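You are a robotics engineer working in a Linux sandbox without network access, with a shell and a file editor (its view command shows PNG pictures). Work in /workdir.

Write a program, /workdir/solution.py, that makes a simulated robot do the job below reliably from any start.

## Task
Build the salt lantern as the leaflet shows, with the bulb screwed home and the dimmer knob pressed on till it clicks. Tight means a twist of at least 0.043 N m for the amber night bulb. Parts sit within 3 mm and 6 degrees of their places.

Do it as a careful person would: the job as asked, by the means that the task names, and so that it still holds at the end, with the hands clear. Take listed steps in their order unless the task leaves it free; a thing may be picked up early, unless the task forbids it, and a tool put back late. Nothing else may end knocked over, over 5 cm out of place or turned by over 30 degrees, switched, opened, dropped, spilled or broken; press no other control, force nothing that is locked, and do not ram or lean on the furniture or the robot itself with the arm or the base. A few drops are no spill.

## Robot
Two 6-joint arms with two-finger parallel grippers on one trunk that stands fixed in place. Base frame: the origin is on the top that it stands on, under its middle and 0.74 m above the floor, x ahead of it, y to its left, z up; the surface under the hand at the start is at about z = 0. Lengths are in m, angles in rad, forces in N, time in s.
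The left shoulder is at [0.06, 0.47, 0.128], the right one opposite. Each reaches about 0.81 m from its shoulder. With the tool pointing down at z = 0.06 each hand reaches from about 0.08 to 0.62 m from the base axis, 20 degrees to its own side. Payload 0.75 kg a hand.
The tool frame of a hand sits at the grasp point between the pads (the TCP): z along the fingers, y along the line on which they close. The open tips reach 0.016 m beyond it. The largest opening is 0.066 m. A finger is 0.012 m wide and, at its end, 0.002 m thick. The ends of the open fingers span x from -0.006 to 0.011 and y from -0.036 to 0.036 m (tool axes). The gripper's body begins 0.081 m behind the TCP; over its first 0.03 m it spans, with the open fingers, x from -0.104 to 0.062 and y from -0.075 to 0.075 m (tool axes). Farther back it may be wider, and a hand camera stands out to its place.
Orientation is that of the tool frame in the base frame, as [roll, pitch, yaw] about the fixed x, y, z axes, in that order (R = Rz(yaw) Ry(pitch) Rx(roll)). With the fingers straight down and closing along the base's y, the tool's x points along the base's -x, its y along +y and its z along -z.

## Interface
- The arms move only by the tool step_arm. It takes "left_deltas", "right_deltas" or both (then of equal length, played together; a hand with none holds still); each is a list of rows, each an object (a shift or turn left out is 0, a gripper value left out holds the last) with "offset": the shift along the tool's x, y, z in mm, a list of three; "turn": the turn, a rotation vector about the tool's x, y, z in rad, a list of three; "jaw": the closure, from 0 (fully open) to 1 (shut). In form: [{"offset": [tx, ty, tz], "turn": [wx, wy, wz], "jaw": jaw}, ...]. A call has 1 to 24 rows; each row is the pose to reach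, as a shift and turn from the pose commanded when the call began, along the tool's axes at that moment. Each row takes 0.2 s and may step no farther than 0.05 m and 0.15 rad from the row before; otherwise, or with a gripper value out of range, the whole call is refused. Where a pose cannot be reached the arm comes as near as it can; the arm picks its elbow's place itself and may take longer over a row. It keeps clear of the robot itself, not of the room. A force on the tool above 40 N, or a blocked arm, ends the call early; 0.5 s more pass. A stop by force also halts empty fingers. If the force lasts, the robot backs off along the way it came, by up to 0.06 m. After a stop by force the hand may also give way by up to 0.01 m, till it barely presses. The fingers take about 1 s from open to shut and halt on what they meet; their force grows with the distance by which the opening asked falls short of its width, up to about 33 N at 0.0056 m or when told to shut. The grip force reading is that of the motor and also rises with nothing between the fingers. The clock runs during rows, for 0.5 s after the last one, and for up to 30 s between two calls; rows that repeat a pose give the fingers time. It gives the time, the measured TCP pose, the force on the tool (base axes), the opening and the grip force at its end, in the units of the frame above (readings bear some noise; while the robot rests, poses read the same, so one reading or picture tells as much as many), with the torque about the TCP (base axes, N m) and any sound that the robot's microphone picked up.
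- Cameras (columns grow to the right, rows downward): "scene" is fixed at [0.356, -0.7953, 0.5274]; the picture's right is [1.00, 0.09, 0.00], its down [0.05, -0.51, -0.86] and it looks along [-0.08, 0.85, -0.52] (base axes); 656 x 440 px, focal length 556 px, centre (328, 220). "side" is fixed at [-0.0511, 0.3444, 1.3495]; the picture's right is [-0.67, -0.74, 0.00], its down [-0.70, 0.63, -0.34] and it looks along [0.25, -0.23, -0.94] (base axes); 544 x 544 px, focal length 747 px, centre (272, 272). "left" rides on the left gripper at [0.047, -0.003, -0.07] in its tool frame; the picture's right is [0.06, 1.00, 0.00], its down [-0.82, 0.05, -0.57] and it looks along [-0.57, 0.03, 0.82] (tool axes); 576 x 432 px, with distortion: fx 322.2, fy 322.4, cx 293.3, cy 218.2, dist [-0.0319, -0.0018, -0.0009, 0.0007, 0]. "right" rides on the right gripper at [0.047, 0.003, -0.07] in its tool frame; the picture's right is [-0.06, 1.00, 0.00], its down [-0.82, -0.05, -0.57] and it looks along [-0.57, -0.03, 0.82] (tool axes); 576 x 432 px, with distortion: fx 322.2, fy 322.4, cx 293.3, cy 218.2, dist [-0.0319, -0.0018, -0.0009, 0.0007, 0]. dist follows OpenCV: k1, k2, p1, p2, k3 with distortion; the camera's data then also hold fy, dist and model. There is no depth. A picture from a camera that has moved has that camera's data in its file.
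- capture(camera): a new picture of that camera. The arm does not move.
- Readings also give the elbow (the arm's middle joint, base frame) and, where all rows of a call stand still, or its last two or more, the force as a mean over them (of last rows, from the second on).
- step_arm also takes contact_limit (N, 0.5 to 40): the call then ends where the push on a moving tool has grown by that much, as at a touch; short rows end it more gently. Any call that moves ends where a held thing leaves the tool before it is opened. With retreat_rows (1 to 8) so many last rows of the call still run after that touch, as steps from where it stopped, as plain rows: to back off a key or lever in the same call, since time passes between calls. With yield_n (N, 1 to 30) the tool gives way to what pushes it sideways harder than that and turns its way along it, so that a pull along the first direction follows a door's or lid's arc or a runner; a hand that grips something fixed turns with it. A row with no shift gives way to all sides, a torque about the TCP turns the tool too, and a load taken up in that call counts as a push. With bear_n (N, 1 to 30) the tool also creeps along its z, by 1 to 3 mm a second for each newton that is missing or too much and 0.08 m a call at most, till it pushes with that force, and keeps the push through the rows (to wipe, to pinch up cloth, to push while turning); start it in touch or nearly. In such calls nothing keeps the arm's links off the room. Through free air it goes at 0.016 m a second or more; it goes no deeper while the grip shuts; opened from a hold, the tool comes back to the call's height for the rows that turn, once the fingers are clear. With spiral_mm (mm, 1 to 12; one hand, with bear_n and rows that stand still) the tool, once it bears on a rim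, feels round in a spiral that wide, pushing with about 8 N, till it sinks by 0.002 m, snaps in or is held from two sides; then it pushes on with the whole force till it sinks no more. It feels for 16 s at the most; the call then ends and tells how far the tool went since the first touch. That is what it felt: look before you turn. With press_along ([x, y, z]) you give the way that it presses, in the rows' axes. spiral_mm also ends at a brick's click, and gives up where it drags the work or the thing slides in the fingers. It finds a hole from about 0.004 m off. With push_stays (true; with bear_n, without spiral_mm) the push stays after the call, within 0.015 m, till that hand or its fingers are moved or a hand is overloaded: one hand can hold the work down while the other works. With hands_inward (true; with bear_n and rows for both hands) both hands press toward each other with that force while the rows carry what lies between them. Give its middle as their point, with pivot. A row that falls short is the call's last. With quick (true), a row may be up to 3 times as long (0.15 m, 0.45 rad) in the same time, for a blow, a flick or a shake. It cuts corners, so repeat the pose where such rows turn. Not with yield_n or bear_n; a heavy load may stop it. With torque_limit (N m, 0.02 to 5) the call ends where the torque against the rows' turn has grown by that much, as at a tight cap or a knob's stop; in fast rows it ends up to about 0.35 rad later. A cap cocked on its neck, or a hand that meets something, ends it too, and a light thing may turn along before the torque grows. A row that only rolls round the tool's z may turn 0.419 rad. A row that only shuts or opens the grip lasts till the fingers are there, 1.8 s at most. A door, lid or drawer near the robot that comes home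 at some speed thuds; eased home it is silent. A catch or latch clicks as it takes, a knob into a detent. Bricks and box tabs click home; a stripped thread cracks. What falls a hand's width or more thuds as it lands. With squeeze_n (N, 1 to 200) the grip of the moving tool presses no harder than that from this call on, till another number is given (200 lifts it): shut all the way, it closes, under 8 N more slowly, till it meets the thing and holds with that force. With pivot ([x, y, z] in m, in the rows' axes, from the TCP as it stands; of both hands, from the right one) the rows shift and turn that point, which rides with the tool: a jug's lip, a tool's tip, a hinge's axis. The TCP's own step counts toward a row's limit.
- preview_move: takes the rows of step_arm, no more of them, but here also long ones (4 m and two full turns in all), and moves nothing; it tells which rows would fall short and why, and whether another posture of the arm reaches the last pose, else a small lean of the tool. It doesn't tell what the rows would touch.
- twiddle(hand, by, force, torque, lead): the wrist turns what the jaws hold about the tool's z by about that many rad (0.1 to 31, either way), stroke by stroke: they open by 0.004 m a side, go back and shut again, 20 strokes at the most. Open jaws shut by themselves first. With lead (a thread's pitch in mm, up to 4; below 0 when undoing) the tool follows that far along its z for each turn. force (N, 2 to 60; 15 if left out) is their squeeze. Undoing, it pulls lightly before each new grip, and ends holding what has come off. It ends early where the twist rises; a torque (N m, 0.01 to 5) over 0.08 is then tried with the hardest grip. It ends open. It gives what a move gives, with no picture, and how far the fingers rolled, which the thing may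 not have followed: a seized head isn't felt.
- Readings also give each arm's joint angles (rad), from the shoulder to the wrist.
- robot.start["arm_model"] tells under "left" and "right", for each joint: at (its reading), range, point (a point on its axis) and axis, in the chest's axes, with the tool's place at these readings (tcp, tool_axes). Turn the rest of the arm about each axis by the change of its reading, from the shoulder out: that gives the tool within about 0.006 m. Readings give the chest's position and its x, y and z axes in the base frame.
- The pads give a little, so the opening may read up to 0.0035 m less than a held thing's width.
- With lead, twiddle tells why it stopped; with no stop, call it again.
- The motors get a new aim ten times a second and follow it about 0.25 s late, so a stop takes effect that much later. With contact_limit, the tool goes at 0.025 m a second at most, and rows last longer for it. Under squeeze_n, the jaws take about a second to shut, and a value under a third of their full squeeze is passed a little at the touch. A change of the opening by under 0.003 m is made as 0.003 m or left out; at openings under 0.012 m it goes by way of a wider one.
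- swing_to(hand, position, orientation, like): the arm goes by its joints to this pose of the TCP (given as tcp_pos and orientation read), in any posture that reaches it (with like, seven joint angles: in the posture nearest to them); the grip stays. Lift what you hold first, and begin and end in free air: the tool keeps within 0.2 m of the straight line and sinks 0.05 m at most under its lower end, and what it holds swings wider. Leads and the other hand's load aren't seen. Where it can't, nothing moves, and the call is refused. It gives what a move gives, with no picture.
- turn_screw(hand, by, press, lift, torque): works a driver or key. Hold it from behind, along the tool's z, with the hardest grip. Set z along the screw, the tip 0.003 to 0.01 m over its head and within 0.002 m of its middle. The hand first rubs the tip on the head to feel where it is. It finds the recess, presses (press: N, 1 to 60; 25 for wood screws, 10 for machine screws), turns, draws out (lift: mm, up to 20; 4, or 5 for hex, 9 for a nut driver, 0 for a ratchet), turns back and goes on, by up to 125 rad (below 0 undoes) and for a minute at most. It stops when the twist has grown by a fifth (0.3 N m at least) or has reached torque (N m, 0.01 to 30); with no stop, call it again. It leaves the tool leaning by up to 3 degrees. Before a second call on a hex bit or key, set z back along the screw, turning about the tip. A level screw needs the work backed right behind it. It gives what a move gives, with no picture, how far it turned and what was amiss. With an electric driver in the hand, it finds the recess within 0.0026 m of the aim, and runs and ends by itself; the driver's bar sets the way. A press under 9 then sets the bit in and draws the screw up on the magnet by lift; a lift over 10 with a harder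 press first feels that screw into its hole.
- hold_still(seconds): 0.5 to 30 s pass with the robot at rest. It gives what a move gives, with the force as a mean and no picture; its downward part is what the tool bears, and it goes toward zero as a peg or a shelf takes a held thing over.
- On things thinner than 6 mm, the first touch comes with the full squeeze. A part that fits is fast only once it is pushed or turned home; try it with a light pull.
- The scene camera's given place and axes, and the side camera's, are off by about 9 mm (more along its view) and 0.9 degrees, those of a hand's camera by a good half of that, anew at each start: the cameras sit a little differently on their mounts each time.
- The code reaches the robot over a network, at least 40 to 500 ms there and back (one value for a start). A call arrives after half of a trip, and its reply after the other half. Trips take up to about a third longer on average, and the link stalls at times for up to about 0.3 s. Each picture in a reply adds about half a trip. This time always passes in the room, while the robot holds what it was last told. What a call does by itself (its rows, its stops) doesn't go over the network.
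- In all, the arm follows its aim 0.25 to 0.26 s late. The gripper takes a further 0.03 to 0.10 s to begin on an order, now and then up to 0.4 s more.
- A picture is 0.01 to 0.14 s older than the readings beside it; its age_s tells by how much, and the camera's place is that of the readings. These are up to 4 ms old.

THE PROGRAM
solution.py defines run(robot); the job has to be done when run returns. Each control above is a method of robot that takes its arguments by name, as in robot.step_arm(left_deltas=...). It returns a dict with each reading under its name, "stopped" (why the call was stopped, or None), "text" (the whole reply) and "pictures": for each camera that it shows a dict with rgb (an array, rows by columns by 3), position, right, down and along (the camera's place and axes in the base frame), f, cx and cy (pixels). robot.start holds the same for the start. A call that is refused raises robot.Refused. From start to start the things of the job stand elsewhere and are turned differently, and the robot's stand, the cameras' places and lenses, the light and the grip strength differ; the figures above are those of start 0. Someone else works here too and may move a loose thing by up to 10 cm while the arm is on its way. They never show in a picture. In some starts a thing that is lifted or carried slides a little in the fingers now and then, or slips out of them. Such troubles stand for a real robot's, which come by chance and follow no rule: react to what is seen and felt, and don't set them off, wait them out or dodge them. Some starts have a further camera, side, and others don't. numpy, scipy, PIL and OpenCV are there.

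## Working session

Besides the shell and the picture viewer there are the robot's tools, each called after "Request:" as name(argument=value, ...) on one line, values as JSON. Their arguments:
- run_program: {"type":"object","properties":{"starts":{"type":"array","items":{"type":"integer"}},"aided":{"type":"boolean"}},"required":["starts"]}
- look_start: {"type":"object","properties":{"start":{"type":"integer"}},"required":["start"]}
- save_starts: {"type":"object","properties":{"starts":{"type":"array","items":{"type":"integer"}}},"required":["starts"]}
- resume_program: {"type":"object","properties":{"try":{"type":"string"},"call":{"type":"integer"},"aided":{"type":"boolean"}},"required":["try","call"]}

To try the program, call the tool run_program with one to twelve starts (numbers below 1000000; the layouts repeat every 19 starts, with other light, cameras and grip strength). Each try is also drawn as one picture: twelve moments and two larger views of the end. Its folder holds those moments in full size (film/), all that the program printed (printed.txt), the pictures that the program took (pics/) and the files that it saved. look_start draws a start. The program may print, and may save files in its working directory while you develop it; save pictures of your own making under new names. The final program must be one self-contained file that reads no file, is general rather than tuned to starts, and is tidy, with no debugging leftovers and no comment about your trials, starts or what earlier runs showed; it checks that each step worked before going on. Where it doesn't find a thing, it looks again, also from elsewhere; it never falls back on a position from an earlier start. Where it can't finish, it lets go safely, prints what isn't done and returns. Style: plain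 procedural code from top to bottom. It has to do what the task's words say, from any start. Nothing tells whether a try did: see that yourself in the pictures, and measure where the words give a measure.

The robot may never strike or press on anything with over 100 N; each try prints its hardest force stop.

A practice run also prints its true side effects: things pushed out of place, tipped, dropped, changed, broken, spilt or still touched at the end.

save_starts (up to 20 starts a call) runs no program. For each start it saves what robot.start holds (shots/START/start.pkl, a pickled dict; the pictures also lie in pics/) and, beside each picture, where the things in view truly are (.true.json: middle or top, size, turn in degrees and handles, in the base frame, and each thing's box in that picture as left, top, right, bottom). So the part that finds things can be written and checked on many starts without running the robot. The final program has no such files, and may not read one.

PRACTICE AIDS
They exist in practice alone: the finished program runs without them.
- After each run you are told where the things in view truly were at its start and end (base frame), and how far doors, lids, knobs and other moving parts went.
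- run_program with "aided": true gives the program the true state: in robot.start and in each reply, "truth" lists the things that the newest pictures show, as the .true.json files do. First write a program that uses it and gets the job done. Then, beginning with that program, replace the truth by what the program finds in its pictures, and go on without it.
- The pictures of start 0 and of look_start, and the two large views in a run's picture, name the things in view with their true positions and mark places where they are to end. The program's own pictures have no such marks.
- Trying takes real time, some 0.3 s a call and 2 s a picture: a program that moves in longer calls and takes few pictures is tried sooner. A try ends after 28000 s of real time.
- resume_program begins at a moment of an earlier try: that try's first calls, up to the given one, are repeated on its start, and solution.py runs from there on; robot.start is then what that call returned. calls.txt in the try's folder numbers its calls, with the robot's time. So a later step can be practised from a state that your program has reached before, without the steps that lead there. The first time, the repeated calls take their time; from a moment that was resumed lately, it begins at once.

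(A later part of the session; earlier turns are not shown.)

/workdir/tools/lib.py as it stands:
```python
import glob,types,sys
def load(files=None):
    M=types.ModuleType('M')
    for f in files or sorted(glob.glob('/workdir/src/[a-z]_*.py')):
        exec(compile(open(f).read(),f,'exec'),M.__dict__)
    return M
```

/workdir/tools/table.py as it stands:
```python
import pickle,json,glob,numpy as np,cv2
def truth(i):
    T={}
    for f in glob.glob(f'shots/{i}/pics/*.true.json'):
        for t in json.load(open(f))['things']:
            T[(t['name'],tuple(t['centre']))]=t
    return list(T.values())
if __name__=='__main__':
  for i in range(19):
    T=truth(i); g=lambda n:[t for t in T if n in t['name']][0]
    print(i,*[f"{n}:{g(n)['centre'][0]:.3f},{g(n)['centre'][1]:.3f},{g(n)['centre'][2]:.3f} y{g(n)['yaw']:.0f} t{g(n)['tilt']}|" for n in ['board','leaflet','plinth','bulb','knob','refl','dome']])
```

```bash
cd /workdir; cat src/f_see.py
```

```text
# ---------------------------------------------------------------- the hands' cameras

def finger_shape(side):
    """The edges of a finger that its own camera sees; y counts from the pad's face."""
    tip, near, far, inner, outer = MM * np.array([(7.42, 2.21, 16), (7.42, 0, 16), (-2.32, 0, 16), (-26.12, 6.61, -50),
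                                                  (14.79, 17.69, -20)]) * (1, side, 1)
    face = unit((1, 0, -1))
    return shape([edge(tip, outer, face, face, 0.1 * MM), edge(near, far, face, face, 0.1 * MM)[6:36:3],
                  edge(far, inner, face, face, 0.1 * MM)])


def fit_mount(shots, given):
    """Finds the camera's place on the hand from the outlines of the fingers in (view, gap) shots."""
    scene = {'mount': frame(given, doubt_of(3, 5.5, 0.4, 0.4))}
    for k, (_, gap) in enumerate(shots):
        scene[f'eye {k}'] = frame(np.eye(4), parent='mount')
        for side in (-1, 1):
            scene[f'finger {k} {side}'] = {**frame(shift(y=side * gap / 2), form=finger_shape(side)), 'only in': f'eye {k}'}
    views = {f'eye {k}': {**view, 'blind': np.zeros_like(view['blind'])} for k, (view, _) in enumerate(shots)}
    best = (0, given)
    offsets = np.column_stack(grid_of((0, -4, 4), (0, -4, 4), (0, -7, 7))) * MM
    for offset in offsets[np.argsort(np.linalg.norm(offsets, axis=1))]:
        scene['mount']['at'] = given @ pose(offset)
        fit(scene, views, (14, 6, 3))
        support = np.mean([f['support'] for f in scene.values() if f['form'] is not None])
        best = max(best, (support, scene['mount']['at']), key=lambda pair: pair[0])
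        if support > 0.85:
            break
    return best


def mask_fingers(view, mount, gap):
    outline = MM * np.array([(-30.4, 7.8, -62), (-2.3, 0, 16), (7.4, 0, 16), (7.4, 2.2, 16), (14.8, 17.7, -20),
                             (17, 19, -21), (17, 75, -21)]) + (0, gap / 2, 0)
    mask = np.zeros_like(view['blind'])
    for side in (-1, 1):
        pixels = project(view, apply(inv(mount), outline * (1, side, 1)))
        beyond = view['centre'][0] + 900 * side
        pixels = np.vstack([pixels, (beyond, pixels[-1, 1]), (beyond, 900), (pixels[0, 0], 900)])
        cv2.fillPoly(mask, [np.rint(pixels).astype(np.int32)], 1)
    view['blind'] = cv2.dilate(mask, np.ones((9, 9), np.uint8))
    return view


def take_view(job, hand):
    arm = job[hand]
    view = make_view(job['robot'].capture(camera=hand)['pictures'][hand])
    arm['q'] = joints_of(hand, view['given'] @ inv(arm['given mount']))
    arm['view'] = mask_fingers(view, arm['mount'], arm['gap'])
    return view


# ---------------------------------------------------------------- looking

SLIP_DOUBT = np.array([1.5 * MM, 0.2 * MM, 1.5 * MM, 0.5 * DEG, 2 * DEG, 0.5 * DEG])


def copy_of(scene):
    return {name: dict(f) for name, f in scene.items()}


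def evidence(f):
    """How much speaks for a fitted frame: its edge points that found a step, less some of those that did not."""
    return f['count'] * (f['support'] - 0.35)


def locate_hand(job, hand, view):
    """Finds the hand's camera among the known things and corrects the fix by it."""
    age_fix(job, hand)
    place_arms(job)
    eye, doubt = hand + ' eye', tool_doubt(job, hand)
    base = copy_of(job['scene'])
    for name, f in base.items():
        if chain(base, name)[-1] in HANDS or not f.get('landmark'):
            f.update(use=0, doubt=np.zeros(6))
    base[hand]['doubt'] = np.maximum(2 * doubt, doubt_of(3, 3, 1, 1))
    span = int(2.5 * view['focal'][0] * (doubt[3:5].max() + doubt[:2].max() / 0.25))
    guesses = [np.eye(4)]
    if span > 8:
        guesses = camera_guesses(base, eye, view, min(span, 48), min(3 * doubt[5], 7 * DEG), 5)
    tries = []
    for guess in guesses:
        scene = copy_of(base)
        scene[hand]['at'] = world_of(base, eye) @ guess @ inv(base[eye]['at'])
        fit(scene, {eye: view}, (12, 6, 3) if span > 8 else (7, 3))
        tries.append(scene)
        if scene[eye]['support'] > 0.8:
            break
    scene = max(tries, key=lambda s: evidence(s[eye]))
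    if scene[eye]['support'] < 0.5 or scene[eye]['count'] < 40:
        return False
    return correct_fix(job, hand, inv(scene['board']['at']) @ scene[hand]['at'], scene[hand]['spread'])


def is_held(f):
    return f['parent'] in HANDS and f['form'] is not None


def refit(job, views, reaches=(6, 3)):
    """Fits all things to these pictures. A thing that is in sight but not where it was is marked 'missing'.
    A held thing may have slid along the pads; its 'carried' pose also takes up the error of the hand's own."""
    place_arms(job)
    scene = copy_of(job['scene'])
    for hand in HANDS:
        scene[hand]['doubt'] = tool_doubt(job, hand)
    for name, f in job['scene'].items():
        if is_held(f):
            scene[f['parent'] + ' pads'] = frame(pose(PAD), f['slip'], parent=f['parent'])
            scene[name].update(parent=f['parent'] + ' pads', at=pose(-PAD) @ f['at'], guess=pose(-PAD) @ f['at'])
    fit(scene, views, reaches)
    for name, f in job['scene'].items():
        if f['use'] and f['form'] is not None:
            new = scene[name]
            f.update(count=new['count'], support=new['support'], spread=new['spread'])
            if new['count'] < 12:
                continue
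            f['missing'] = new['support'] < 0.45
            if f['doubt'].any() and not f['missing']:
                at = inv(world_of(scene, f['parent'])) @ world_of(scene, name)
                f.update(at=at, guess=at, carried=inv(world_of(job['scene'], f['parent'])) @ world_of(scene, name),
                         doubt=np.minimum(f['doubt'], np.maximum(2 * np.sqrt(np.diag(new['spread'])), f['least'])))


def look(job, *hands):
    views = {hand + ' eye': take_view(job, hand) for hand in hands}
    job['located'] = all([locate_hand(job, hand, views[hand + ' eye']) for hand in hands])
    refit(job, views)
    return views


def put(job, name, at, doubt, parent='board', least=None, landmark=False):
    """Enters a thing in the scene. Its doubt never sinks under the least, since it may shift between pictures."""
    job['scene'][name] = {**frame(at, doubt, SHAPES[kind_of(name)], parent), 'landmark': landmark, 'missing': False,
                          'least': np.zeros(6) + (doubt if least is None else least), 'count': 0, 'support': 0.0,
                          'carried': at, 'slip': SLIP_DOUBT}


def share_seen(job, hand, camera, spots):
    """The share of the spots that this hand's camera would see from that pose."""
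    view, scene = job[hand]['view'], job['scene']
    seen = apply(inv(camera), spots)
    keep = in_sight(view, project(view, seen), 15) & (seen[:, 2] > 0.03)
    for name, f in scene.items():
        if f['form'] is not None and keep.any() and kind_of(chain(scene, name)[-1]) != hand:
            back = inv(world_of(scene, name))
            keep[keep] = ~hidden_by(f['form']['solids'], apply(back, spots[keep]), apply(back, camera[:3, 3]), -MM)
    return keep.mean()


def go_to_look(job, hand, spots, distances, heights, bearings=None, avoid=()):
    """Takes the hand to where its camera sees most of the spots. Distances, heights (angles above the level) and
    bearings (of the line of sight) are listed best first; avoid lists camera places that were tried before."""
    spots = np.atleast_2d(spots)
    arm = job[hand]
    around = np.arange(-9, 9) * 20 * DEG
    far, high, bearing, roll = grid_of(distances, heights, around if bearings is None else bearings, around)
    cost = sum(0.25 * np.argmax(values[:, None] == np.array(listed), 1) for values, listed in ((far, distances), (high, heights)))
    axes = spun(bearing, 2) @ spun(np.pi / 2 + high, 1) @ spun(roll, 2)
    cameras = pose(spots.mean(0) - far[:, None] * axes[:, :, 2], axes @ spun(-0.27, 0))
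    q = joints_to(job, hand, cameras @ inv(arm['mount']))
    cost = cost + strain_of(q) + 0.12 * np.abs(q - arm['q']).sum(1)
    for place in avoid:
        cost += 3 * (np.linalg.norm(cameras[:, :3, 3] - place, axis=1) < 0.5 * far)
    solids, balls = obstacles(job, hand), np.vstack([hand_balls(arm['gap']), load_balls(job, hand)])
    good = []
    for i in np.argsort(cost)[:500]:
        if not np.isfinite(cost[i]) or (len(good) > 2 and cost[i] > sorted(good)[1][0]):
            break
        if clearances(job, hand, q[i], solids, balls)[0] > 0.02:
            good.append((cost[i] + 5 * (1 - share_seen(job, hand, cameras[i], spots)), i))
    return any(travel(job, hand, q[i]) for _, i in sorted(good)[:3])


# ---------------------------------------------------------------- finding the board and the plinth

def top_marks(form, highest=1.0, most=150):
    rows = form['edges']
    rows = rows[(rows[:, 8] > 0.9) & (rows[:, 2] <= highest)]
    return rows[::len(rows) // most + 1]


def stock_board(job, at):
    job['fix'][48:] = at[0, 3], at[1, 3], yaw_of(at)
    put(job, 'board', at, 0.0, None, landmark=True)
    for k, place in enumerate(POSTS_AT):
        put(job, f'post {k}', shift(*place, MAT_TOP), doubt_of(1, 0, 0.15, 1.5), least=doubt_of(0.3, 0, 0.1, 0.5), landmark=True)
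    for k, place in enumerate(TILES_AT):
        put(job, f'tile {k}', shift(*place, MAT_TOP), doubt_of(1, 0, 0.15, 0.7), least=doubt_of(0.3, 0, 0.1, 0.3), landmark=True)
    put(job, 'roof', shift(*ROOF_AT), doubt_of(1.5, 0, 0, 1), least=doubt_of(0.5, 0, 0, 0.3), landmark=True)


def find_board(job, hand, view):
    eye, tries = hand + ' eye', []
    camera = world_of(job['scene'], eye)
    for at in search(view, camera, top_marks(SHAPES['board'], most=400), 0.0, np.arange(-12, 13, 2) * DEG,
                     (0.2, 0.48, -0.22, 0.28), 6, 5):
        trial = {**job, 'scene': copy_of(job['scene']), 'fix': job['fix'].copy()}
        del trial['scene']['unknown']
        stock_board(trial, at)
        scene = trial['scene']
        scene[hand]['doubt'] = doubt_of(15, 15, 4, 4)
        uses = {name: f['use'] for name, f in scene.items()}
        for reaches, low_only in (((14, 8), True), ((12, 6, 3), False)):
            for name, f in scene.items():
                f['use'] = uses[name] * (name == 'board' or not low_only)
            fit(scene, {eye: view}, reaches)
        tries.append(scene)
        if scene[eye]['support'] > 0.75 and scene[eye]['count'] > 300:
            break
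    scene = max(tries, key=lambda s: evidence(s[eye]))
    if scene[eye]['support'] < 0.6 or scene[eye]['count'] < 200:
        return False
    del job['scene']['unknown']
    stock_board(job, scene['board']['at'])
    correct_fix(job, hand, inv(scene['board']['at']) @ scene[hand]['at'], scene[hand]['spread'])
    place_arms(job)
    return True


def try_poses(job, views, name, poses, doubt, reaches=(10, 5, 3)):
    """Fits one thing from each of these poses (in the world's axes). Gives the fitted frames, best first."""
    base = copy_of(job['scene'])
    for other, f in base.items():
        f.update(use=f['use'] * (name in chain(base, other)), doubt=np.zeros(6))
    parent = base[name]['parent'] if name in base else 'board'
    tries = []
    for at in poses:
        scene = {**copy_of(base), name: frame(inv(world_of(base, parent)) @ at, doubt, SHAPES[kind_of(name)], parent)}
        fit(scene, views, reaches)
        tries.append(scene[name])
    return sorted(tries, key=evidence, reverse=True)


def find_plinth(job, hand, view):
    poses = search(view, world_of(job['scene'], hand + ' eye'), top_marks(SHAPES['plinth'], 0.01), MAT_TOP + PLINTH_HIGH,
                   np.arange(0, 360, 3) * DEG, (0.12, 0.52, -0.25, 0.32), 6)
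    views, doubt = {hand + ' eye': view}, doubt_of(6, 0, 0, 4)
    at = job['scene']['board']['at'] @ try_poses(job, views, 'plinth', poses, doubt)[0]['at']
    best, second = try_poses(job, views, 'plinth', [at @ turn(z=k * np.pi / 2) for k in range(4)], doubt, (4, 3))[:2]
    if best['support'] < 0.65 or best['count'] < 110 or evidence(best) < evidence(second) + 15:
        return False
    put(job, 'plinth', best['at'], doubt_of(1.2, 0, 0, 0.6), landmark=True)
    return True


def new_job(robot):
    job = {'robot': robot, 'dice': np.random.default_rng(0), 'fix': np.zeros(51),
           'spread': np.diag(np.r_[ARM_DOUBT, ARM_DOUBT, 0.1, 0.1, 0.2] ** 2),
           'scene': {'room': frame(np.eye(4), form=room_shape(), use=0),
                     'unknown': frame(np.eye(4), use=0, form=shape(solids=[block(0.3, 0, 0.6, 1.0, 0, 0.14),
                                                                           block(0.72, 0, 0.4, 0.9, 0, 0.27)]))}}
    for hand in HANDS:
        view = make_view(robot.start['pictures'][hand])
        mount = inv(read_tool(robot.start, hand)) @ view['given']
        job[hand] = {'given mount': mount, 'mount': mount, 'view': view}
    take_in(job, robot.start)
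    for hand in HANDS:
        job[hand]['seen at'] = job[hand]['q']
        lose_aim(job, hand)
    return job


def park(job, hand):
    side = np.sign(SHOULDER[hand][1])
    goal = joints_of(hand, pose((0.27, 0.42 * side, 0.27), spun(170 * DEG, 1)))
    return np.abs(goal - job[hand]['q']).max() < 0.1 or travel(job, hand, goal)


def on_board(job, *points):
    return apply(job['scene']['board']['at'], np.array(points, float))


def calibrate_camera(job, hand):
    arm, shots = job[hand], []
    for gap in (0.024, WIDEST):
        set_jaw(job, hand, gap)
        shots.append((take_view(job, hand), arm['gap']))
    support, arm['mount'] = fit_mount(shots, arm['given mount'])
    mask_fingers(arm['view'], arm['mount'], arm['gap'])
    place_arms(job)
    return support > 0.75
```

```bash
cd /workdir; cat src/g_find.py src/h_grip.py src/i_handle.py
```

```text
# ---------------------------------------------------------------- finding the loose parts

LOOSE = ('dome', 'reflector', 'bulb', 'knob')
LYING = shift(-0.030, 0, 0.013) @ turn(y=np.pi / 2)
TABLE = (-0.02, 0.66, -0.58, 0.45)


def loose_marks(name):
    """The outline of a part from above, over the place where it rests."""
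    if name == 'bulb':
        side = [(z - 0.030, r) for r, z in BULB_GLASS]
        return pit(side + [(x, -y) for x, y in reversed(side)], 0.013, 3 * MM)
    rings = {'dome': [(0.018, 0.027, 40)], 'knob': [(0.016, 0.0125, 24)],
             'reflector': [(0.012, 0.026, 40), (0.012, 0.022, 20), (0.004, 0.011, 20)]}[name]
    return np.vstack([circle(0, 0, *ring) for ring in rings])


def hue_share(view, camera, name, at):
    """The share of a part's patch in the picture that has its colour: salmon for the dome, else yellow."""
    pixels = project(view, apply(inv(camera) @ at, SHAPES[name]['turned'][0][0]))
    patch = np.zeros_like(view['blind'])
    cv2.fillConvexPoly(patch, cv2.convexHull(np.int32(np.rint(np.clip(pixels, -999, 999)))), 1)
    red, green, blue = np.log(view['image'][(cv2.erode(patch, None) > 0) & (view['blind'] == 0)] + 6).T
    if not len(red):
        return 0.0
    salmon = (red - green > 0.28) & (green - blue < 1.6 * (red - green))
    return np.mean(salmon if name == 'dome' else (green - blue > 0.42) & ~salmon)


def resting(job, name, at):
    """A pose found for a part, set down on what lies under it, and the doubt about that."""
    scene = job['scene']
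    middle = apply(at, (0, 0, 0.030 if name == 'bulb' else 0))
    x, y, _ = apply(inv(scene['board']['at']), middle)
    inside = min(0.140 - abs(x), 0.420 - abs(y))
    level = MAT_TOP if inside > 0 else 0.0
    if 'plinth' in scene:
        x, y, _ = apply(inv(world_of(scene, 'plinth')), middle)
        if abs(x) < 0.082 and abs(y + 0.018) < 0.1:
            level, inside = MAT_TOP + PLINTH_HIGH, 1.0
    astride = -0.030 < inside < 0.008
    if name == 'bulb':
        return (flat(*middle[:2], level, np.arctan2(at[1, 2], at[0, 2])) @ LYING,
                np.array([(3 if astride else 0.7) * MM, 5 * MM, 5 * MM, 15 * DEG, (8 if astride else 2) * DEG, 0]))
    if astride:
        return shift(*middle[:2], 0.004), doubt_of(5, 2, 7, 0)
    return shift(*middle[:2], level), doubt_of(5, 0.5, 1, 0)


def is_taken(job, name, point):
    """Whether another known thing fills this place."""
    scene = job['scene']
    solids = obstacles(job, None, [n for n in scene if n in (name, 'room', 'leaflet') or scene[n].get('missing')])
    return depth_to(solids, point[None])[0] < 0.003


def spot_part(job, hand, view, name, area=TABLE):
    """Looks for a loose part in a picture; gives its fitted frame or None."""
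    eye = hand + ' eye'
    camera, board = world_of(job['scene'], eye), job['scene']['board']['at']
    yaws = np.arange(0, 360, 7.5) * DEG if name == 'bulb' else [0.0]
    found = []
    for place in search(view, camera, loose_marks(name), 0.004, yaws, area, 10, cell=1.5 * MM):
        at, doubt = resting(job, name, place @ LYING if name == 'bulb' else place)
        middle = apply(at, (0, 0, 0.036 if name == 'bulb' else 0.009))
        if hue_share(view, camera, name, at) > 0.3 and not is_taken(job, name, middle):
            f = try_poses(job, {eye: view}, name, [at], doubt, (6, 4, 3))[0]
            f['hue'] = hue_share(view, camera, name, board @ f['at'])
            if f['support'] > 0.68 and f['hue'] > 0.55 and f['count'] > {'knob': 30}.get(name, 45):
                found.append(f)
    return max(found, key=lambda f: f['support'] + 0.5 * f['hue'], default=None)


def note_part(job, name, f):
    put(job, name, f['at'], f['doubt'], least=np.minimum(f['doubt'], doubt_of(2, 1, 3, 0)))


def find_leaflet(job, hand, view):
    """The leaflet leans beyond the mat. Its lower edge and the feet of its sides tell where."""
    board = job['scene']['board']['at']
    poses = board @ flat(*grid_of(np.arange(0.145, 0.2, 0.004), np.arange(-0.15, 0.15, 0.004), [0.0], np.arange(-4, 5, 1) * DEG))
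    rows = SHAPES['leaflet']['edges'][::2]
    seen = inv(world_of(job['scene'], hand + ' eye')) @ poses
    pixels = project(view, apply(seen, rows[:, :3]))
    way = project(view, apply(seen, rows[:, :3] + MM * rows[:, 3:6])) - pixels
    scores = edge_score(view, pixels, way[..., ::-1] * (1, -1), 5)
    picks = best_few(scores, poses[:, :3, 3], 0.02, 4)
    best = try_poses(job, {hand + ' eye': view}, 'leaflet', poses[picks], doubt_of(5, 0, 0, 1.5))[0]
    return best if best['support'] > 0.5 and best['count'] > 40 else None


def patch(x0, x1, y0, y1, z=0.01):
    return np.column_stack(grid_of(np.linspace(x0, x1, 4), np.linspace(y0, y1, 4), [z]))


def is_known(job, name):
    return name in job['scene'] and not job['scene'][name]['missing']


def look_over(job, hand, spots, names, avoid):
    """Looks down on the spots from a new place and enters those of the named things that it finds."""
    if not go_to_look(job, hand, spots, (0.36, 0.31, 0.41), np.array([78, 66, 55]) * DEG, avoid=avoid):
        return
    view = look(job, hand)[hand + ' eye']
    avoid.append(world_of(job['scene'], hand + ' eye')[:3, 3])
    for name in names:
        if name == 'plinth' and not is_known(job, name):
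            find_plinth(job, hand, view)
        elif not is_known(job, name):
            found = spot_part(job, hand, view, name)
            if found:
                note_part(job, name, found)


def find_things(job, names, first=None):
    """Searches the table, beginning round the point first, till the named things are known."""
    board = job['scene']['board']['at']
    patches = [patch(-0.14, 0.12, -0.12, 0.12), patch(-0.24, 0.06, -0.43, -0.17), patch(-0.04, 0.24, -0.45, -0.2),
               patch(-0.29, -0.1, -0.2, 0.1), patch(0.05, 0.22, -0.28, -0.05), patch(-0.29, -0.08, 0.0, 0.3),
               patch(-0.1, 0.2, 0.05, 0.4)]
    patches = [apply(board, p) for p in patches]
    if first is not None:
        patches = [patch(-0.11, 0.11, -0.11, 0.11) + first * (1, 1, 0)] * 2 + patches
    avoid = []
    for spots in patches * 2:
        if all(is_known(job, name) for name in names):
            break
        hand = 'right' if spots[:, 1].mean() < 0.13 else 'left'
        park(job, OTHER[hand])
        look_over(job, hand, spots, names, avoid)
    return all(is_known(job, name) for name in names)


def survey(job):
    """Calibrates the cameras and finds the board, the leaflet, the plinth and the loose parts."""
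    scene = job['scene']
    for hand in HANDS:
        renew_aim(job, hand)
        if not calibrate_camera(job, hand):
            park(job, hand)
            calibrate_camera(job, hand)
    park(job, 'left')
    avoid = []
    for y in (-0.1, -0.05, -0.18, 0.0, -0.1):
        if find_board(job, 'right', job['right']['view']):
            break
        go_to_look(job, 'right', patch(0.22, 0.44, y - 0.1, y + 0.1), (0.38, 0.34), np.array([80, 70]) * DEG, avoid=avoid)
        take_view(job, 'right')
        place_arms(job)
        avoid.append(world_of(scene, 'right eye')[:3, 3])
    else:
        return False
    put(job, 'leaflet', shift(0.160), 0.0)
    scene['leaflet'].update(use=0, margin=0.005, form=leaflet_shape(0.33))
    avoid = []
    for _ in range(2):
        go_to_look(job, 'right', on_board(job, *patch(-0.05, 0.24, -0.26, 0.05, 0.03)), (0.38, 0.34), np.array([70, 60]) * DEG,
                   np.arange(-1, 4) * 20 * DEG, avoid)
        view = look(job, 'right')['right eye']
        avoid.append(world_of(scene, 'right eye')[:3, 3])
        found = find_leaflet(job, 'right', view)
        if found:
            scene['leaflet'].update(at=found['at'], form=SHAPES['leaflet'])
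            break
    return find_things(job, ('plinth',) + LOOSE)
# ---------------------------------------------------------------- choosing a grip

PAD = np.array([0.002, 0.0, 0.008])
DOWN = np.diag([-1.0, 1.0, -1.0])
WIDTH = {'knob': 0.026, 'reflector': 0.052, 'bulb': 0.026, 'post': 0.026, 'tile': 0.012, 'roof': 0.0515, 'dome': 0.054}
OPENING = {'knob': 0.046, 'reflector': WIDEST, 'bulb': 0.046, 'post': 0.044, 'tile': 0.030, 'roof': 0.063, 'dome': WIDEST}
ROUND = flat(0.0, 0.0, 0.0, np.arange(24) * 15 * DEG)


def grip(point, bearing, tilt):
    """The tool's pose, in a part's axes, with the pads at the point. With tilt above 0 the camera is uppermost."""
    return pose(point, spun(bearing, 2) @ DOWN @ spun(tilt * DEG, 1)) @ pose(-PAD)


def grips_of(kind):
    """Pairs of a cost and a grip."""
    if kind in ('knob', 'reflector', 'dome'):
        high = {'knob': 0.011, 'reflector': 0.0105, 'dome': 0.016}[kind]
        return [((t / 25) ** 2, grip((0, 0, high + abs(t) * 0.02 * MM), 0, t)) for t in range(-40, 41, 10)]
    if kind == 'bulb':
        return [(((abs(t) - 45) / 25) ** 2, grip((0, 0, 0.037), 0, t)) for t in range(-85, 86, 10) if abs(t) > 20]
    if kind == 'post':
        return [((t / 30) ** 2, grip((-0.005 * (1 - k % 2), 0.005 * (k % 2), POST_HIGH - 0.016), k * np.pi / 2, t))
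                for k in range(4) for t in range(-50, 51, 10)]
    if kind == 'tile':
        return [((t / 30) ** 2, grip((0, 0, TILE_HIGH - 0.016), side * np.pi / 2, t))
                for side in (-1, 1) for t in range(-40, 41, 10)]
    return [((t / 20) ** 2, turn(z=k * np.pi / 2) @ grip((0, 0.0473, 0.0095), side, t))
            for k in range(4) for side in (0, np.pi) for t in range(-30, 31, 10)]


def reach_cost(job, hand, tools, rise):
    """The strain of tool poses together with that of the same poses raised."""
    low, high = joints_to(job, hand, tools), joints_to(job, hand, shift(z=rise) @ tools)
    return strain_of(low) + 0.5 * strain_of(high) + np.where(np.abs(low - high).max(-1) > 0.3 + 8 * rise, np.inf, 0)


def cheapest_clear(job, hand, tools, costs, rise, solids, balls, limit=np.inf):
    """Of these tool poses, the cost and index of the best one that the hand can come down to without touching."""
    best = (limit, None)
    for i in np.argsort(costs):
        if costs[i] >= best[0]:
            break
        way = np.array([tools[i], shift(z=0.006) @ tools[i], shift(z=rise / 2) @ tools[i], shift(z=rise) @ tools[i],
                        tools[i] @ shift(z=-0.02), tools[i] @ shift(z=-0.04)])
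        room = clearances(job, hand, joints_to(job, hand, way), solids, balls)
        total = costs[i] + 4 * max(0, 1 - room[1:].min() / 0.009) ** 2
        if room.min() > 0 and total < best[0]:
            best = (total, i)
    return best


def fixed_obstacles(job, hand, name):
    return obstacles(job, hand, [n for n in job['scene'] if n == name or kind_of(chain(job['scene'], n)[-1]) in HANDS])


def plan_grip(job, name, seats, rise, grips=None, hands=HANDS):
    """The cost, hand and grip that take a part from where it is to one of the seats (poses in the world's axes).
    The grip is in the part's axes."""
    kind, at = kind_of(name), world_of(job['scene'], name)
    lying = kind == 'bulb' and lean_of(at) > 45 * DEG
    spins = ROUND[::12] if lying else ROUND if kind in LOOSE else ROUND[:1]
    base, poses = (np.array(column) for column in zip(*(grips or grips_of(kind))))
    best = (np.inf, None, None)
    for hand in hands:
        solids, balls = fixed_obstacles(job, hand, name), hand_balls(OPENING[kind])
        takes, puts = at @ spins @ poses[:, None], seats @ poses[:, None]
        take_costs, put_costs = reach_cost(job, hand, takes, 0.03), reach_cost(job, hand, puts, rise)
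        least = base + take_costs.min(1) + put_costs.min(1)
        for g in np.argsort(least):
            if least[g] >= best[0]:
                break
            take, i = cheapest_clear(job, hand, takes[g], take_costs[g], 0.03, solids, balls)
            if i is not None:
                total, j = cheapest_clear(job, hand, puts[g], base[g] + take + put_costs[g], rise, solids, balls, best[0])
                if j is not None:
                    best = (total, hand, spins[i] @ poses[g])
    return best


def plan_seat(job, name, seats, rise):
    """The index of the seat that suits the grip on a held part best, or None."""
    hand = job['scene'][name]['parent']
    tools = seats @ inv(job['scene'][name]['at'])
    return cheapest_clear(job, hand, tools, reach_cost(job, hand, tools, rise), rise, fixed_obstacles(job, hand, name),
                          hand_balls(min(WIDEST, job[hand]['gap'] + 0.012)))[1]


def seats_of(kind, k=0):
    """Where a part belongs, in the plinth's axes, in all its equal turns; and the height over that at which it first
    meets what takes it."""
    quarter = turn(z=k * np.pi / 2)
    roof = POST_HIGH - HOLE_DEEP
    return {'knob': (shift(y=SHAFT_AT) @ ROUND, SHAFT_HIGH),
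            'reflector': (ROUND, SOCKET_HIGH),
            'bulb': (shift(z=SOCKET_HIGH - 0.012) @ ROUND, 0.012),
            'post': (quarter @ shift(POST_REACH, -POST_REACH, -HOLE_DEEP) @ ROUND[:1], HOLE_DEEP),
            'tile': (quarter @ shift(0.0562) @ ROUND[::12], roof),
            'roof': (shift(z=roof) @ ROUND[::6], 0.010),
            'dome': (shift(z=roof + ROOF_HIGH - 0.0045) @ ROUND, 0.0045)}[kind]
# ---------------------------------------------------------------- taking and placing

SQUEEZE = {'bulb': 15}


def come_to(job, hand, target, within=0.8 * MM, tries=3, **options):
    """Takes the tool straight to a true pose in free air and makes up for what it falls short."""
    for _ in range(tries):
        if not slide(job, hand, target, **options):
            return False
        if np.linalg.norm(true_tool(job, hand)[:3, 3] - target[:3, 3]) < within:
            break
    return True


def holds(job, hand, kind):
    return abs(job[hand]['gap'] + 0.0015 - WIDTH[kind]) < 0.004


def pick_up(job, name, hand, hold):
    """Takes a part with this grip (in its own axes). Tells whether the fingers have it."""
    scene, kind = job['scene'], kind_of(name)
    set_jaw(job, hand, OPENING[kind])
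    if not travel(job, hand, joints_to(job, hand, world_of(scene, name) @ hold @ shift(z=-0.045))):
        return False
    for back in (0.03, 0.0):
        look(job, hand)
        if scene[name]['missing']:
            return False
        if not come_to(job, hand, world_of(scene, name) @ hold @ shift(z=-back), free=back > 0, tries=1):
            return False
    found = inv(true_tool(job, hand)) @ world_of(scene, name)
    set_jaw(job, hand, 0.0, squeeze_n=SQUEEZE.get(kind, 200))
    send(job, hand, [job[hand]['aim']] * 3)
    if not holds(job, hand, kind):
        return False
    off = (found @ hold @ pose(PAD))[:3, 3] - PAD
    put(job, name, pose(off * (1, 0, 1)) @ inv(hold), doubt_of(0.2, 0.2, 0.2, 0.2), hand)
    return True


def lift(job, hand, rise, stride=0.006):
    return slide(job, hand, shift(z=rise) @ true_tool(job, hand), stride)


def tool_for(job, name, seat, rise):
    """The tool's pose at which the held part is that high over its seat."""
    return shift(z=rise) @ world_of(job['scene'], 'plinth') @ seat @ inv(job['scene'][name]['carried'])


def off_seat(job, name, seat):
    """Where the held part is, in its seat's axes."""
    f = job['scene'][name]
    return six_of(inv(world_of(job['scene'], 'plinth') @ seat) @ true_tool(job, f['parent']) @ f['carried'])


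def watch(job, name, spots):
    """Brings the free hand's camera to see the spots from across the line of sight of the working hand's."""
    hand = job['scene'][name]['parent']
    sight = spots.mean(0) - world_of(job['scene'], hand + ' eye')[:3, 3]
    bearings = np.arctan2(sight[1], sight[0]) + np.array([s * a for a in (90, 70, 110, 50, 130) for s in (-1, 1)]) * DEG
    return go_to_look(job, OTHER[hand], spots, (0.17, 0.20, 0.24, 0.29), np.array([30, 38, 22, 48]) * DEG, bearings)


def rim_of(kind):
    """Points, in a part's axes, where it first meets what takes it."""
    half = {'tile': (0.008, 0.046), 'roof': (0.074, 0.074), 'reflector': (0.027, 0.027), 'dome': (0.027, 0.027)}.get(kind, (0.015, 0.015))
    return np.array([(a * half[0], b * half[1], z) for a, b in CORNERS for z in (0.0, 0.008)])


def hover(job, name, seat, rise, aside=(0.0, 0.0)):
    """Brings the held part's foot over its seat, looking from two sides. Tells whether the part is still held."""
    f = job['scene'][name]
    hand = f['parent']
    for attempt in range(4):
        look(job, hand, OTHER[hand])
        if f['missing'] or not holds(job, hand, kind_of(name)):
            return False
        aim = seat @ shift(*aside)
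        off = off_seat(job, name, aim) - (0, 0, rise, 0, 0, 0)
        if np.hypot(*off[:2]) > 0.004 or abs(off[2]) > 0.005 or np.hypot(*off[3:5]) > 2 * DEG:
            slide(job, hand, tool_for(job, name, aim, rise), 0.003)
        elif np.hypot(*off[:2]) < 0.7 * MM:
            break
        steer(job, hand, tool_for(job, name, aim, rise), f['carried'][:3, 3], 0.5 * MM, 3)
    return True


def lower(job, name, seat, height, stride=0.0015):
    """Lowers the held part straight to this height over its seat. Gives the height that it reaches."""
    hand = job['scene'][name]['parent']
    slide(job, hand, shift(z=height - off_seat(job, name, seat)[2]) @ true_tool(job, hand), stride, free=False, rest=2)
    return off_seat(job, name, seat)[2]


def let_go(job, name, seat):
    """Opens the fingers and draws the hand back along them."""
    kind, hand = kind_of(name), job['scene'][name]['parent']
    at = inv(world_of(job['scene'], 'plinth')) @ true_tool(job, hand) @ job['scene'][name]['carried']
    spin = turn(z=yaw_of(inv(seat) @ at) * (kind in LOOSE))
    set_jaw(job, hand, min(WIDEST, WIDTH[kind] + 0.014))
    put(job, name, seat @ spin, doubt_of(1, 2, 1, 0 if kind in LOOSE else 1), 'plinth', doubt_of(0.4, 0.4, 0.3, 0.3))
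    tool = true_tool(job, hand)
    slide(job, hand, pose(0.03 * unit(UP - tool[:3, 2])) @ tool, 0.006)
```

```bash
cd /workdir; cat dev/harness.py dev/common.py dev/e4.py dev/e3.py; cat tools/rr.py; ls tools; ls runs
```

```text
import pickle,time,traceback,copy,os,sys
np.set_printoptions(precision=1,suppress=True,linewidth=200)
DEV={'n':0,'calls':[],'looks':[],'marks':{},'log':[],'t0':time.time()}
SIX=np.array([1e3,1e3,1e3,1/DEG,1/DEG,1/DEG])
def log(*a):
    DEV['log'].append(f"[{DEV['n']}] "+' '.join(f'{x:.2f}' if isinstance(x,(float,np.floating)) else str(x) for x in a))
def slim(job):
    j={k:v for k,v in job.items() if k not in('robot','reply')}
    for h in HANDS: j[h]={**j[h],'view':{k:v for k,v in j[h]['view'].items() if k in('focal','centre','dist')}}
    j['scene']={n:{**f,'form':'kit' if f['form'] is SHAPES.get(kind_of(n),0) else f['form']} for n,f in j['scene'].items()}
    return pickle.dumps(j)
def unslim(b,robot=None):
    job=pickle.loads(b);job['robot']=robot
    for n,f in job['scene'].items():
        if isinstance(f['form'],str): f['form']=SHAPES[kind_of(n)]
    for h in HANDS:
        job[h]['view']['blind']=np.zeros((432,576),np.uint8);mask_fingers(job[h]['view'],job[h]['mount'],job[h]['gap'])
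    return job
class Proxy:
    def __init__(s,r): s.r=r;s.start=r.start;s.Refused=r.Refused
    def __getattr__(s,name):
        def call(**kw):
            try: out=getattr(s.r,name)(**kw)
            except s.Refused as e: log('REFUSED',name,e);raise
            DEV['n']+=1
            keep={k:v for k,v in out.items() if k!='pictures'};keep['pictures']={c:{k:v for k,v in p.items() if k!='rgb'} for c,p in out.get('pictures',{}).items()}
            for c,p in out.get('pictures',{}).items(): keep['pictures'][c]['png']=cv2.imencode('.png',np.asarray(p['rgb']),[cv2.IMWRITE_PNG_COMPRESSION,1])[1]
            DEV['calls'].append((DEV['n'],name,kw,keep))
            if out.get('truth'): DEV['truth']=out['truth']
            if name!='capture':
                extra=[l for l in out['text'].split('\n') if not l.startswith(('time:','left_','right_','chest ','left joints allow','right joints allow')) and l.strip()]
                if extra or out['stopped']: log('SAYS',name,out['stopped'],' | '.join(extra)[:400])
            return out
        return call
def mark(job,label):
    DEV['marks'][label]=(DEV['n'],slim(job));log('MARK',label,'cpu',time.process_time(),'wall',time.time()-DEV['t0'])
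def resume(robot,run,label):
    n,b=pickle.load(open(f'/workdir/runs/{run}/marks.pkl','rb'))[label];job=unslim(b,robot);DEV['n']=n
    job['reply']=robot.start
    return job
_look=look
def look(job,*hands):
    before=slim(job);views=_look(job,*hands);DEV['looks'].append((DEV['n'],hands,before,slim(job)))
    log('look',hands,job['located'],' '.join(f"{n.replace(' ','')}:{f['support']:.2f}/{f['count']}" for n,f in job['scene'].items() if f.get('count',0)>=12 and(f['support']<0.8 or n in('board','plinth') or f['parent'] in HANDS)))
    return views
_correct=correct_fix
def correct_fix(job,hand,seen,spread):
    d=six_of(inv(over_board(job['fix'],hand,job[hand]['q']))@seen)*SIX;ok=_correct(job,hand,seen,spread)
    if not ok or DEV.get('verbose'): log('fix',hand,ok,d.round(2).tolist())
    return ok
_run=globals().get('run')
def run(robot):
    try: (globals().get('experiment') or _run)(Proxy(robot))
    except Exception: log(traceback.format_exc());print(traceback.format_exc()[-700:])
    finally:
        log('END cpu',time.process_time())
        open('log.txt','w').write('\n'.join(DEV['log'])+'\n');pickle.dump(DEV['marks'],open('marks.pkl','wb'))
        pickle.dump({k:DEV[k] for k in('calls','looks')},open('log.pkl','wb'))
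def tr(word,k=0):
    ts=[t for t in DEV.get('truth',[]) if word in t['name']]
    return ts[k] if len(ts)>k else None
def say_truth(word):
    for t in DEV.get('truth',[]):
        if word in t['name']: log('  truth',t['name'],t['centre'],'yaw',t['yaw'],'tilt',t.get('tilt'),t.get('foot_top_z'))
def state(job,hand):
    r=job['reply']
    return f"F {np.array(r[hand+'_force'])} gap {job[hand]['gap']*1e3:.1f} gf {r[hand+'_gripper_force']}"
def tilt_of(G): return np.degrees(np.arctan2(np.hypot(G[0,2],G[1,2]),-G[2,2]))*np.sign(G[2,0])

def fetch(job,name,kind,k=0,watch_=True):
    sc=job['scene'];seats,entry=seats_of(kind,k);P=world_of(sc,'plinth')
    cost,hand,G=plan_grip(job,name,P@seats,entry+.012);log('plan',name,cost,hand,tilt_of(G) if hand else 0)
    if hand is None: return None
    park(job,OTHER[hand])
    ok=pick_up(job,name,hand,G);log('pick',ok,state(job,hand))
    if not ok: return None
    lift(job,hand,.03);look(job,hand);log('held',six_of(G@sc[name]['at'])*SIX,state(job,hand))
    seat=seats[plan_seat(job,name,world_of(sc,'plinth')@seats,entry+.012)]
    log('travel',travel(job,hand,joints_to(job,hand,tool_for(job,name,seat,entry+.018))))
    log('watch',watch(job,name,apply(world_of(sc,'plinth')@seat@shift(z=entry+.001),rim_of(kind))))
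    job['seat']=seat;job['G']=G
    return seat,entry,hand
def trial(job,name,seat,entry,aside=(0,0),deep=.005):
    hand=job['scene'][name]['parent'];n=DEV['n']
    ok=hover(job,name,seat,entry+.003,aside);o=off_seat(job,name,seat)*SIX
    h=lower(job,name,seat,entry-deep);log('TRIAL',name,ok,'calls',DEV['n']-n,'hover',o,'down',off_seat(job,name,seat)*SIX,'entry',entry*1e3,state(job,hand))
    return h<entry-deep/2
_look2=look
def look(job,*hands):
    v=_look2(job,*hands)
    if not DEV.get('verbose') and job['located']: DEV['log'].pop()
    return v
def spiral(job,name,seat,mm=4,bear=8,rows=4):
    hand=job['scene'][name]['parent'];T=links_of(hand,job[hand]['q'])[2];t0=job['reply']['time']
    along=(true_tool(job,hand)[:3,:3].T@-UP).tolist()
    take_in(job,job['robot'].step_arm(**{hand+'_deltas':[{}]*rows},bear_n=bear,spiral_mm=mm,press_along=along));lose_aim(job,hand)
    log('SPIRAL',job['reply']['time']-t0,off_seat(job,name,seat)*SIX,state(job,hand))
def do_knob(job):
    seat,entry,hand=fetch(job,'knob','knob');trial(job,'knob',seat,entry)
    lower(job,'knob',seat,-.002);log('low',off_seat(job,'knob',seat)*SIX,state(job,hand))
    let_go(job,'knob',seat);set_jaw(job,hand,0.0,squeeze_n=200);look(job,hand,OTHER[hand]);say_truth('knob')
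    tip=np.array([.0025,0,.016]);T=true_tool(job,hand);top=apply(world_of(job['scene'],'knob'),(0,0,.016));log('knob',six_of(job['scene']['knob']['at'])*SIX)
    tgt=pose(top-apply(T,tip))@T
    slide(job,hand,shift(z=.004)@tgt,.004);steer(job,hand,tgt,tip);slide(job,hand,shift(z=-.002)@tgt,.0015,free=False)
    for k in range(5):
        bear_down(job,hand,6,tip);log('press',(apply(true_tool(job,hand),tip)-top)*1e3,state(job,hand))
        if 'snap' in job['reply']['text'] or job['reply']['right_force' if hand=='right' else 'left_force'][2]>30: break
    lift(job,hand,.03);look(job,hand,OTHER[hand]);say_truth('knob');log('knob',six_of(job['scene']['knob']['at'])*SIX)
def do_simple(job,name,kind,k=0,word=None):
    r=fetch(job,name,kind,k)
    if not r: return False
    seat,entry,hand=r;mark(job,name+' near')
    for a in range(5):
        if trial(job,name,seat,entry): break
        lift(job,hand,.012)
    for z in list(np.arange(entry-.015,0.004,-.02))+[-.003]:
        lower(job,name,seat,z,.003);log('low',z*1e3,off_seat(job,name,seat)*SIX,state(job,hand))
    look(job,hand,OTHER[hand]);log('seen',off_seat(job,name,seat)*SIX)
    let_go(job,name,seat);look(job,hand,OTHER[hand]);log('placed',six_of(inv(seat)@job['scene'][name]['at'])*SIX,job['scene'][name]['support'])
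    if word: say_truth(word)
    return True
def experiment(robot):
    job=new_job(robot);sc=job['scene']
    log('survey',survey(job));mark(job,'surveyed')
    do_knob(job);mark(job,'knob')
    do_simple(job,'reflector','reflector',0,'reflector');mark(job,'reflector')
    for k in range(4):
        do_simple(job,f'post {k}','post',k);mark(job,f'post {k}')
    say_truth('post')
def experiment(robot):
    job=resume(robot,'012_start0','post 1 near');sc=job['scene'];hand='right';arm=job[hand];arm['lags']=USUAL_LAGS.copy();name='post 1'
    at=sc['plinth']['at'];put(job,'plinth',flat(at[0,3],at[1,3],.036,yaw_of(at)),doubt_of(1.2,0,0,.6),landmark=True)
    seat=seats_of('post',1)[0][0];entry=HOLE_DEEP
    for aside in((0,0),(1.5,0),(0,1.5),(-1.5,-1.5),(2,-2)):
        n=DEV['n'];hover(job,name,seat,entry+.007,np.array(aside)*MM);log('hover',aside,DEV['n']-n,off_seat(job,name,seat)*SIX,'held',six_of(job['G']@sc[name]['at'])*SIX)
        lower(job,name,seat,entry-.001);log('touch',off_seat(job,name,seat)*SIX,state(job,hand))
        spiral(job,name,seat)
        look(job,hand,'left');log('seen',off_seat(job,name,seat)*SIX,'plinth',six_of(sc['plinth']['at'])*SIX)
        lift(job,hand,.03);renew_aim(job,hand)
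"""offline access to a harness run"""
import sys;sys.path.insert(0,'/workdir/tools')
import lib,glob,pickle,cv2,numpy as np
from mont import mont
import dbg
M=lib.load(sorted(glob.glob('/workdir/src/[a-z]_*.py'))+['/workdir/dev/harness.py']);globals().update({k:v for k,v in M.__dict__.items() if k[0]!='_'})
def load(run):
    return pickle.load(open(glob.glob(f'/workdir/runs/{run}*')[0]+'/log.pkl','rb'))
def picture(D,n):
    c=[c for c in D['calls'] if c[0]==n][0];(h,p),=c[3]['pictures'].items()
    return h,{**p,'rgb':cv2.imdecode(p['png'],1)}
def at_look(D,n,after=True):
    n,hands,a,b=[l for l in D['looks'] if l[0]>=n][0];job=unslim(b if after else a);views={}
    for k,h in enumerate(hands):
        h,p=picture(D,n-len(hands)+1+k);v=make_view(p);job[h]['view']=mask_fingers(v,job[h]['mount'],job[h]['gap']);views[h+' eye']=v
        job[h]['q']=joints_of(h,v['given']@inv(job[h]['given mount']))
    place_arms(job)
    return job,views
def show(run,ns,cols=2,scale=1.3,crop=None,dots=True,out='v/a.png'):
    D=load(run);ims=[];lab=[]
    for n in ns or [l[0] for l in D['looks']]:
        job,views=at_look(D,n)
        for e,v in views.items():
            a=dbg.draw(M,job['scene'] if dots else {e:frame(np.eye(4))},e,v,scale)
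            if crop: a=a[int(crop[1]*scale):int(crop[3]*scale),int(crop[0]*scale):int(crop[2]*scale)]
            ims.append(a);lab.append(f'{n} {e}')
    mont(ims,cols,1,out,lab)
if __name__=='__main__':
    import argparse;p=argparse.ArgumentParser();p.add_argument('run');p.add_argument('ns',type=int,nargs='*');p.add_argument('-c',type=int,default=2);p.add_argument('-s',type=float,default=1.2);p.add_argument('-x',type=int,nargs=4);p.add_argument('-n',action='store_true');a=p.parse_args()
    show(a.run,a.ns,a.c,a.s,a.x,not a.n)
b2.py
base.py
build.py
bundle.py
cal.py
cal2.py
ctl.py
data.py
dbg.py
fing.py
g1.py
g2.py
geo.py
kin0.py
kp.py
kp2.py
lib.py
mont.py
rep.py
rr.py
starts.py
stiff.py
t_board.py
t_plan.py
table.py
trace.py
002_start2
003_start2
004_start0
004_start2
004_start4
005_start4
006_start4
007_start4
008_start1
008_start4
009_start0
009_start1
010_start1
011_start1
012_start0
012_start1
013_start0
014_start0
```

View /workdir/start0/pics/000_scene.png

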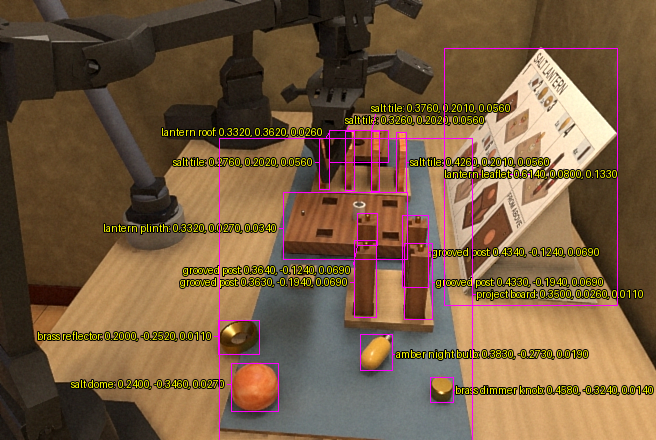

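```bash
cd /workdir; grep -h "MARK\|END" runs/012_start0/log.txt runs/012_start1/log.txt | cut -c1-100; cat runs/014_start0/log.txt | cut -c1-220 | head -30; ls runs/014_start0/pics | head -5; ls runs/012_start0/pics | wc -l; cat tools/build.py tools/t_plan.py
```

```text
[18] MARK surveyed cpu 6.35 wall 23.22
[85] MARK knob cpu 11.39 wall 126.83
[100] MARK reflector near cpu 12.85 wall 153.28
[140] MARK reflector cpu 15.98 wall 199.12
[157] MARK post 0 near cpu 17.99 wall 234.64
[328] MARK post 0 cpu 25.95 wall 504.64
[343] MARK post 1 near cpu 27.69 wall 528.85
[529] MARK post 1 cpu 38.31 wall 737.45
[548] MARK post 2 near cpu 40.17 wall 781.66
[712] MARK post 2 cpu 48.63 wall 1082.94
[728] MARK post 3 near cpu 50.71 wall 1115.96
[821] MARK post 3 cpu 55.49 wall 1233.86
[821] END cpu 55.49
[15] MARK surveyed cpu 4.58 wall 17.67
[90] MARK knob cpu 10.78 wall 136.16
[95] MARK reflector cpu 11.12 wall 143.92
[107] MARK post 0 near cpu 12.68 wall 168.52
[322] MARK post 0 cpu 25.34 wall 476.24
[337] MARK post 1 near cpu 27.05 wall 504.80
[504] MARK post 1 cpu 36.82 wall 728.25
[521] MARK post 2 near cpu 38.27 wall 762.35
[567] MARK post 2 cpu 40.87 wall 824.56
[584] MARK post 3 near cpu 42.90 wall 868.20
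[598] MARK post 3 cpu 44.10 wall 894.09
[598] END cpu 44.10
[363] hover (0, 0) 20 [ 0.   0.7 22.5  0.1 -0.   0.1] held [-0.8  1.   0.8  0.2  0.4 -0.7]
[364] touch [-1.2 -1.1 13.7  0.   0.1 -0.1] F [2.7 4.4 3.9] gap 25.0 gf 32.7
[365] SAYS step_arm None the right tool went since the first touch: [0.0, -0.0053, -0.0022]
[365] SPIRAL 17.80 [ 0.8 -1.1 11.3  2.  -0.9  1.4] F [ 0.5  5.4 10. ] gap 25.2 gf 33.7
[367] seen [ 0.2 -5.5 13.2 -0.   0.   1.4] plinth [  0.4  -0.3  36.    0.    0.  -89.9]
[388] hover (1.5, 0) 19 [-0.1 -1.3 21.5 -0.5  0.2 -0.2] held [-2.4 -2.3  3.2 -1.9  1.4 -1.1]
[389] touch [ 0.  -2.4 13.5 -0.7  0.1 -0.1] F [3.  3.8 5.2] gap 25.2 gf 33.0
[390] SAYS step_arm None the right tool went since the first touch: [0.0054, -0.0107, -0.0011]
[390] SPIRAL 11.30 [ 6.3 -9.1 12.5  1.4 -0.5  1. ] F [0.4 6.5 9.4] gap 25.2 gf 33.5
[392] seen [  6.4 -12.2  13.3   0.3   0.1   1.3] plinth [  0.5  -0.4  36.    0.    0.  -89.9]
[415] hover (0, 1.5) 21 [-0.3  0.2 22.1 -0.7  0.1 -0.3] held [-3.5 -4.1  4.7 -3.   2.  -0.8]
[416] touch [-0.5  0.9 12.6 -0.5  0.1 -0.2] F [1.  1.3 1.6] gap 25.2 gf 32.9
[417] SAYS step_arm None the right tool went since the first touch: [-0.0007, -0.0021, -0.0017]
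[417] SPIRAL 17.90 [-0.7  1.4 -1.9  0.6 -0.4 -1.1] F [-3.5 -3.1  7.2] gap 25.2 gf 33.1
[419] seen [ 0.3  0.1 -0.4  0.7 -0.6 -1. ] plinth [  0.5  -0.6  36.    0.    0.  -89.9]
[443] hover (-1.5, -1.5) 22 [-1.5 -1.  22.2 -0.3 -0.2  0.1] held [-2.3 -4.3  6.5 -2.9  1.4 -0.6]
[444] touch [-1.6  0.2 14.8  0.  -0.2 -0.1] F [2.3 2.8 1.3] gap 25.2 gf 33.0
[445] SAYS step_arm None the right tool went since the first touch: [0.0, -0.0005, -0.0016]
[445] SPIRAL 18.30 [-0.3  3.8 -1.7  1.8 -0.8  0.9] F [-2.5 -1.6  8.4] gap 25.2 gf 33.1
[447] seen [ 0.4  0.3 -0.2  0.3 -0.9 -0.2] plinth [  0.6  -0.6  36.    0.    0.  -89.8]
[465] hover (2, -2) 16 [ 1.8 -2.4 19.8  0.2  0.5  0.1] held [-2.  -5.2  8.4 -3.6  1.  -2.3]
[466] touch [-0.3  0.5 13.6  0.3  0.5  0.6] F [-1.   0.6  5. ] gap 25.0 gf 33.2
[467] SAYS step_arm None the right tool went since the first touch: [0.0167, -0.0208, -0.0005]
[467] SPIRAL 12.10 [ 17.5 -19.6  13.3   0.8  -0.2   1.1] F [ 2.2  2.3 10.7] gap 25.2 gf 32.9
[469] seen [ 18.9 -22.6  13.3  -0.7  -0.2   1.8] plinth [  0.6  -0.8  36.    0.    0.  -89.9]
[471] END cpu 10.71
387_right.json
387_right.png
388_left.json
388_left.png
393_right.json
450
import sys,glob
parts=[open(f).read().rstrip('\n') for f in sorted(glob.glob('/workdir/src/[a-z]_*.py'))]
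if len(sys.argv)>1: parts+=[open(f'/workdir/dev/{n}.py').read() for n in ['harness','common']+sys.argv[1:]]
open('/workdir/solution.py','w').write('\n\n\n'.join(parts)+'\n')
compile(open('/workdir/solution.py').read(),'solution.py','exec')
import sys;sys.path.insert(0,'tools')
from rr import *
import types
from table import truth
def true_job(i):
    s=pickle.load(open(f'shots/{i}/start.pkl','rb'));job=new_job(types.SimpleNamespace(start=s));del job['scene']['unknown']
    T={t['name'].split()[-1]:t for t in truth(i)};b=T['board'];B=flat(*b['centre'][:2],0,b['yaw']*DEG+np.pi/2);stock_board(job,B)
    t=T['plinth'];put(job,'plinth',inv(B)@flat(*t['centre'][:2],.034,t['yaw']*DEG)@shift(0,.018,0),0)
    t=T['leaflet'];put(job,'leaflet',inv(B)@flat(*t['centre'][:2],0,t['yaw']*DEG+np.pi/2)@shift(-.0965),0);job['scene']['leaflet']['margin']=.005
    for n in LOOSE:
        t=T[n];put(job,n,inv(B)@(flat(*t['centre'][:2],t['foot_top_z'][0],t['yaw']*DEG+np.pi*(i%2))@LYING if n=='bulb' else shift(*t['centre'][:2],max(0,t['foot_top_z'][0])+.004*(t['tilt']>0))),0)
    place_arms(job);return job
def tilt(G): return np.degrees(np.arctan2(G[2,0],-G[2,2]))
if __name__=='__main__':
  for i in range(19):
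    job=true_job(i);sc=job['scene'];P=world_of(sc,'plinth');out=f'{i:2d}';t=time.time()
    for kind in('knob','reflector','bulb','post','tile','roof','dome'):
        todo=list(range(4)) if kind in('post','tile') else [0]
        while todo:
            names=[n for n in sc if kind_of(n)==kind and sc[n]['parent']=='board']
            opts=[min([plan_grip(job,n,P@seats_of(kind,k)[0],seats_of(kind,k)[1]+.012)+(n,k) for n in names],key=lambda o:o[0]) for k in todo]
            c,h,G,n,k=max(opts,key=lambda o:o[0]);todo.remove(k)
            out+=f" {kind[:3]}:{c:.1f}{h[0] if h else '-'}{tilt(G) if h else 0:.0f}";put(job,n,seats_of(kind,k)[0][0],0,'plinth')
    print(out,f'{time.time()-t:.1f}s',flush=True)
```

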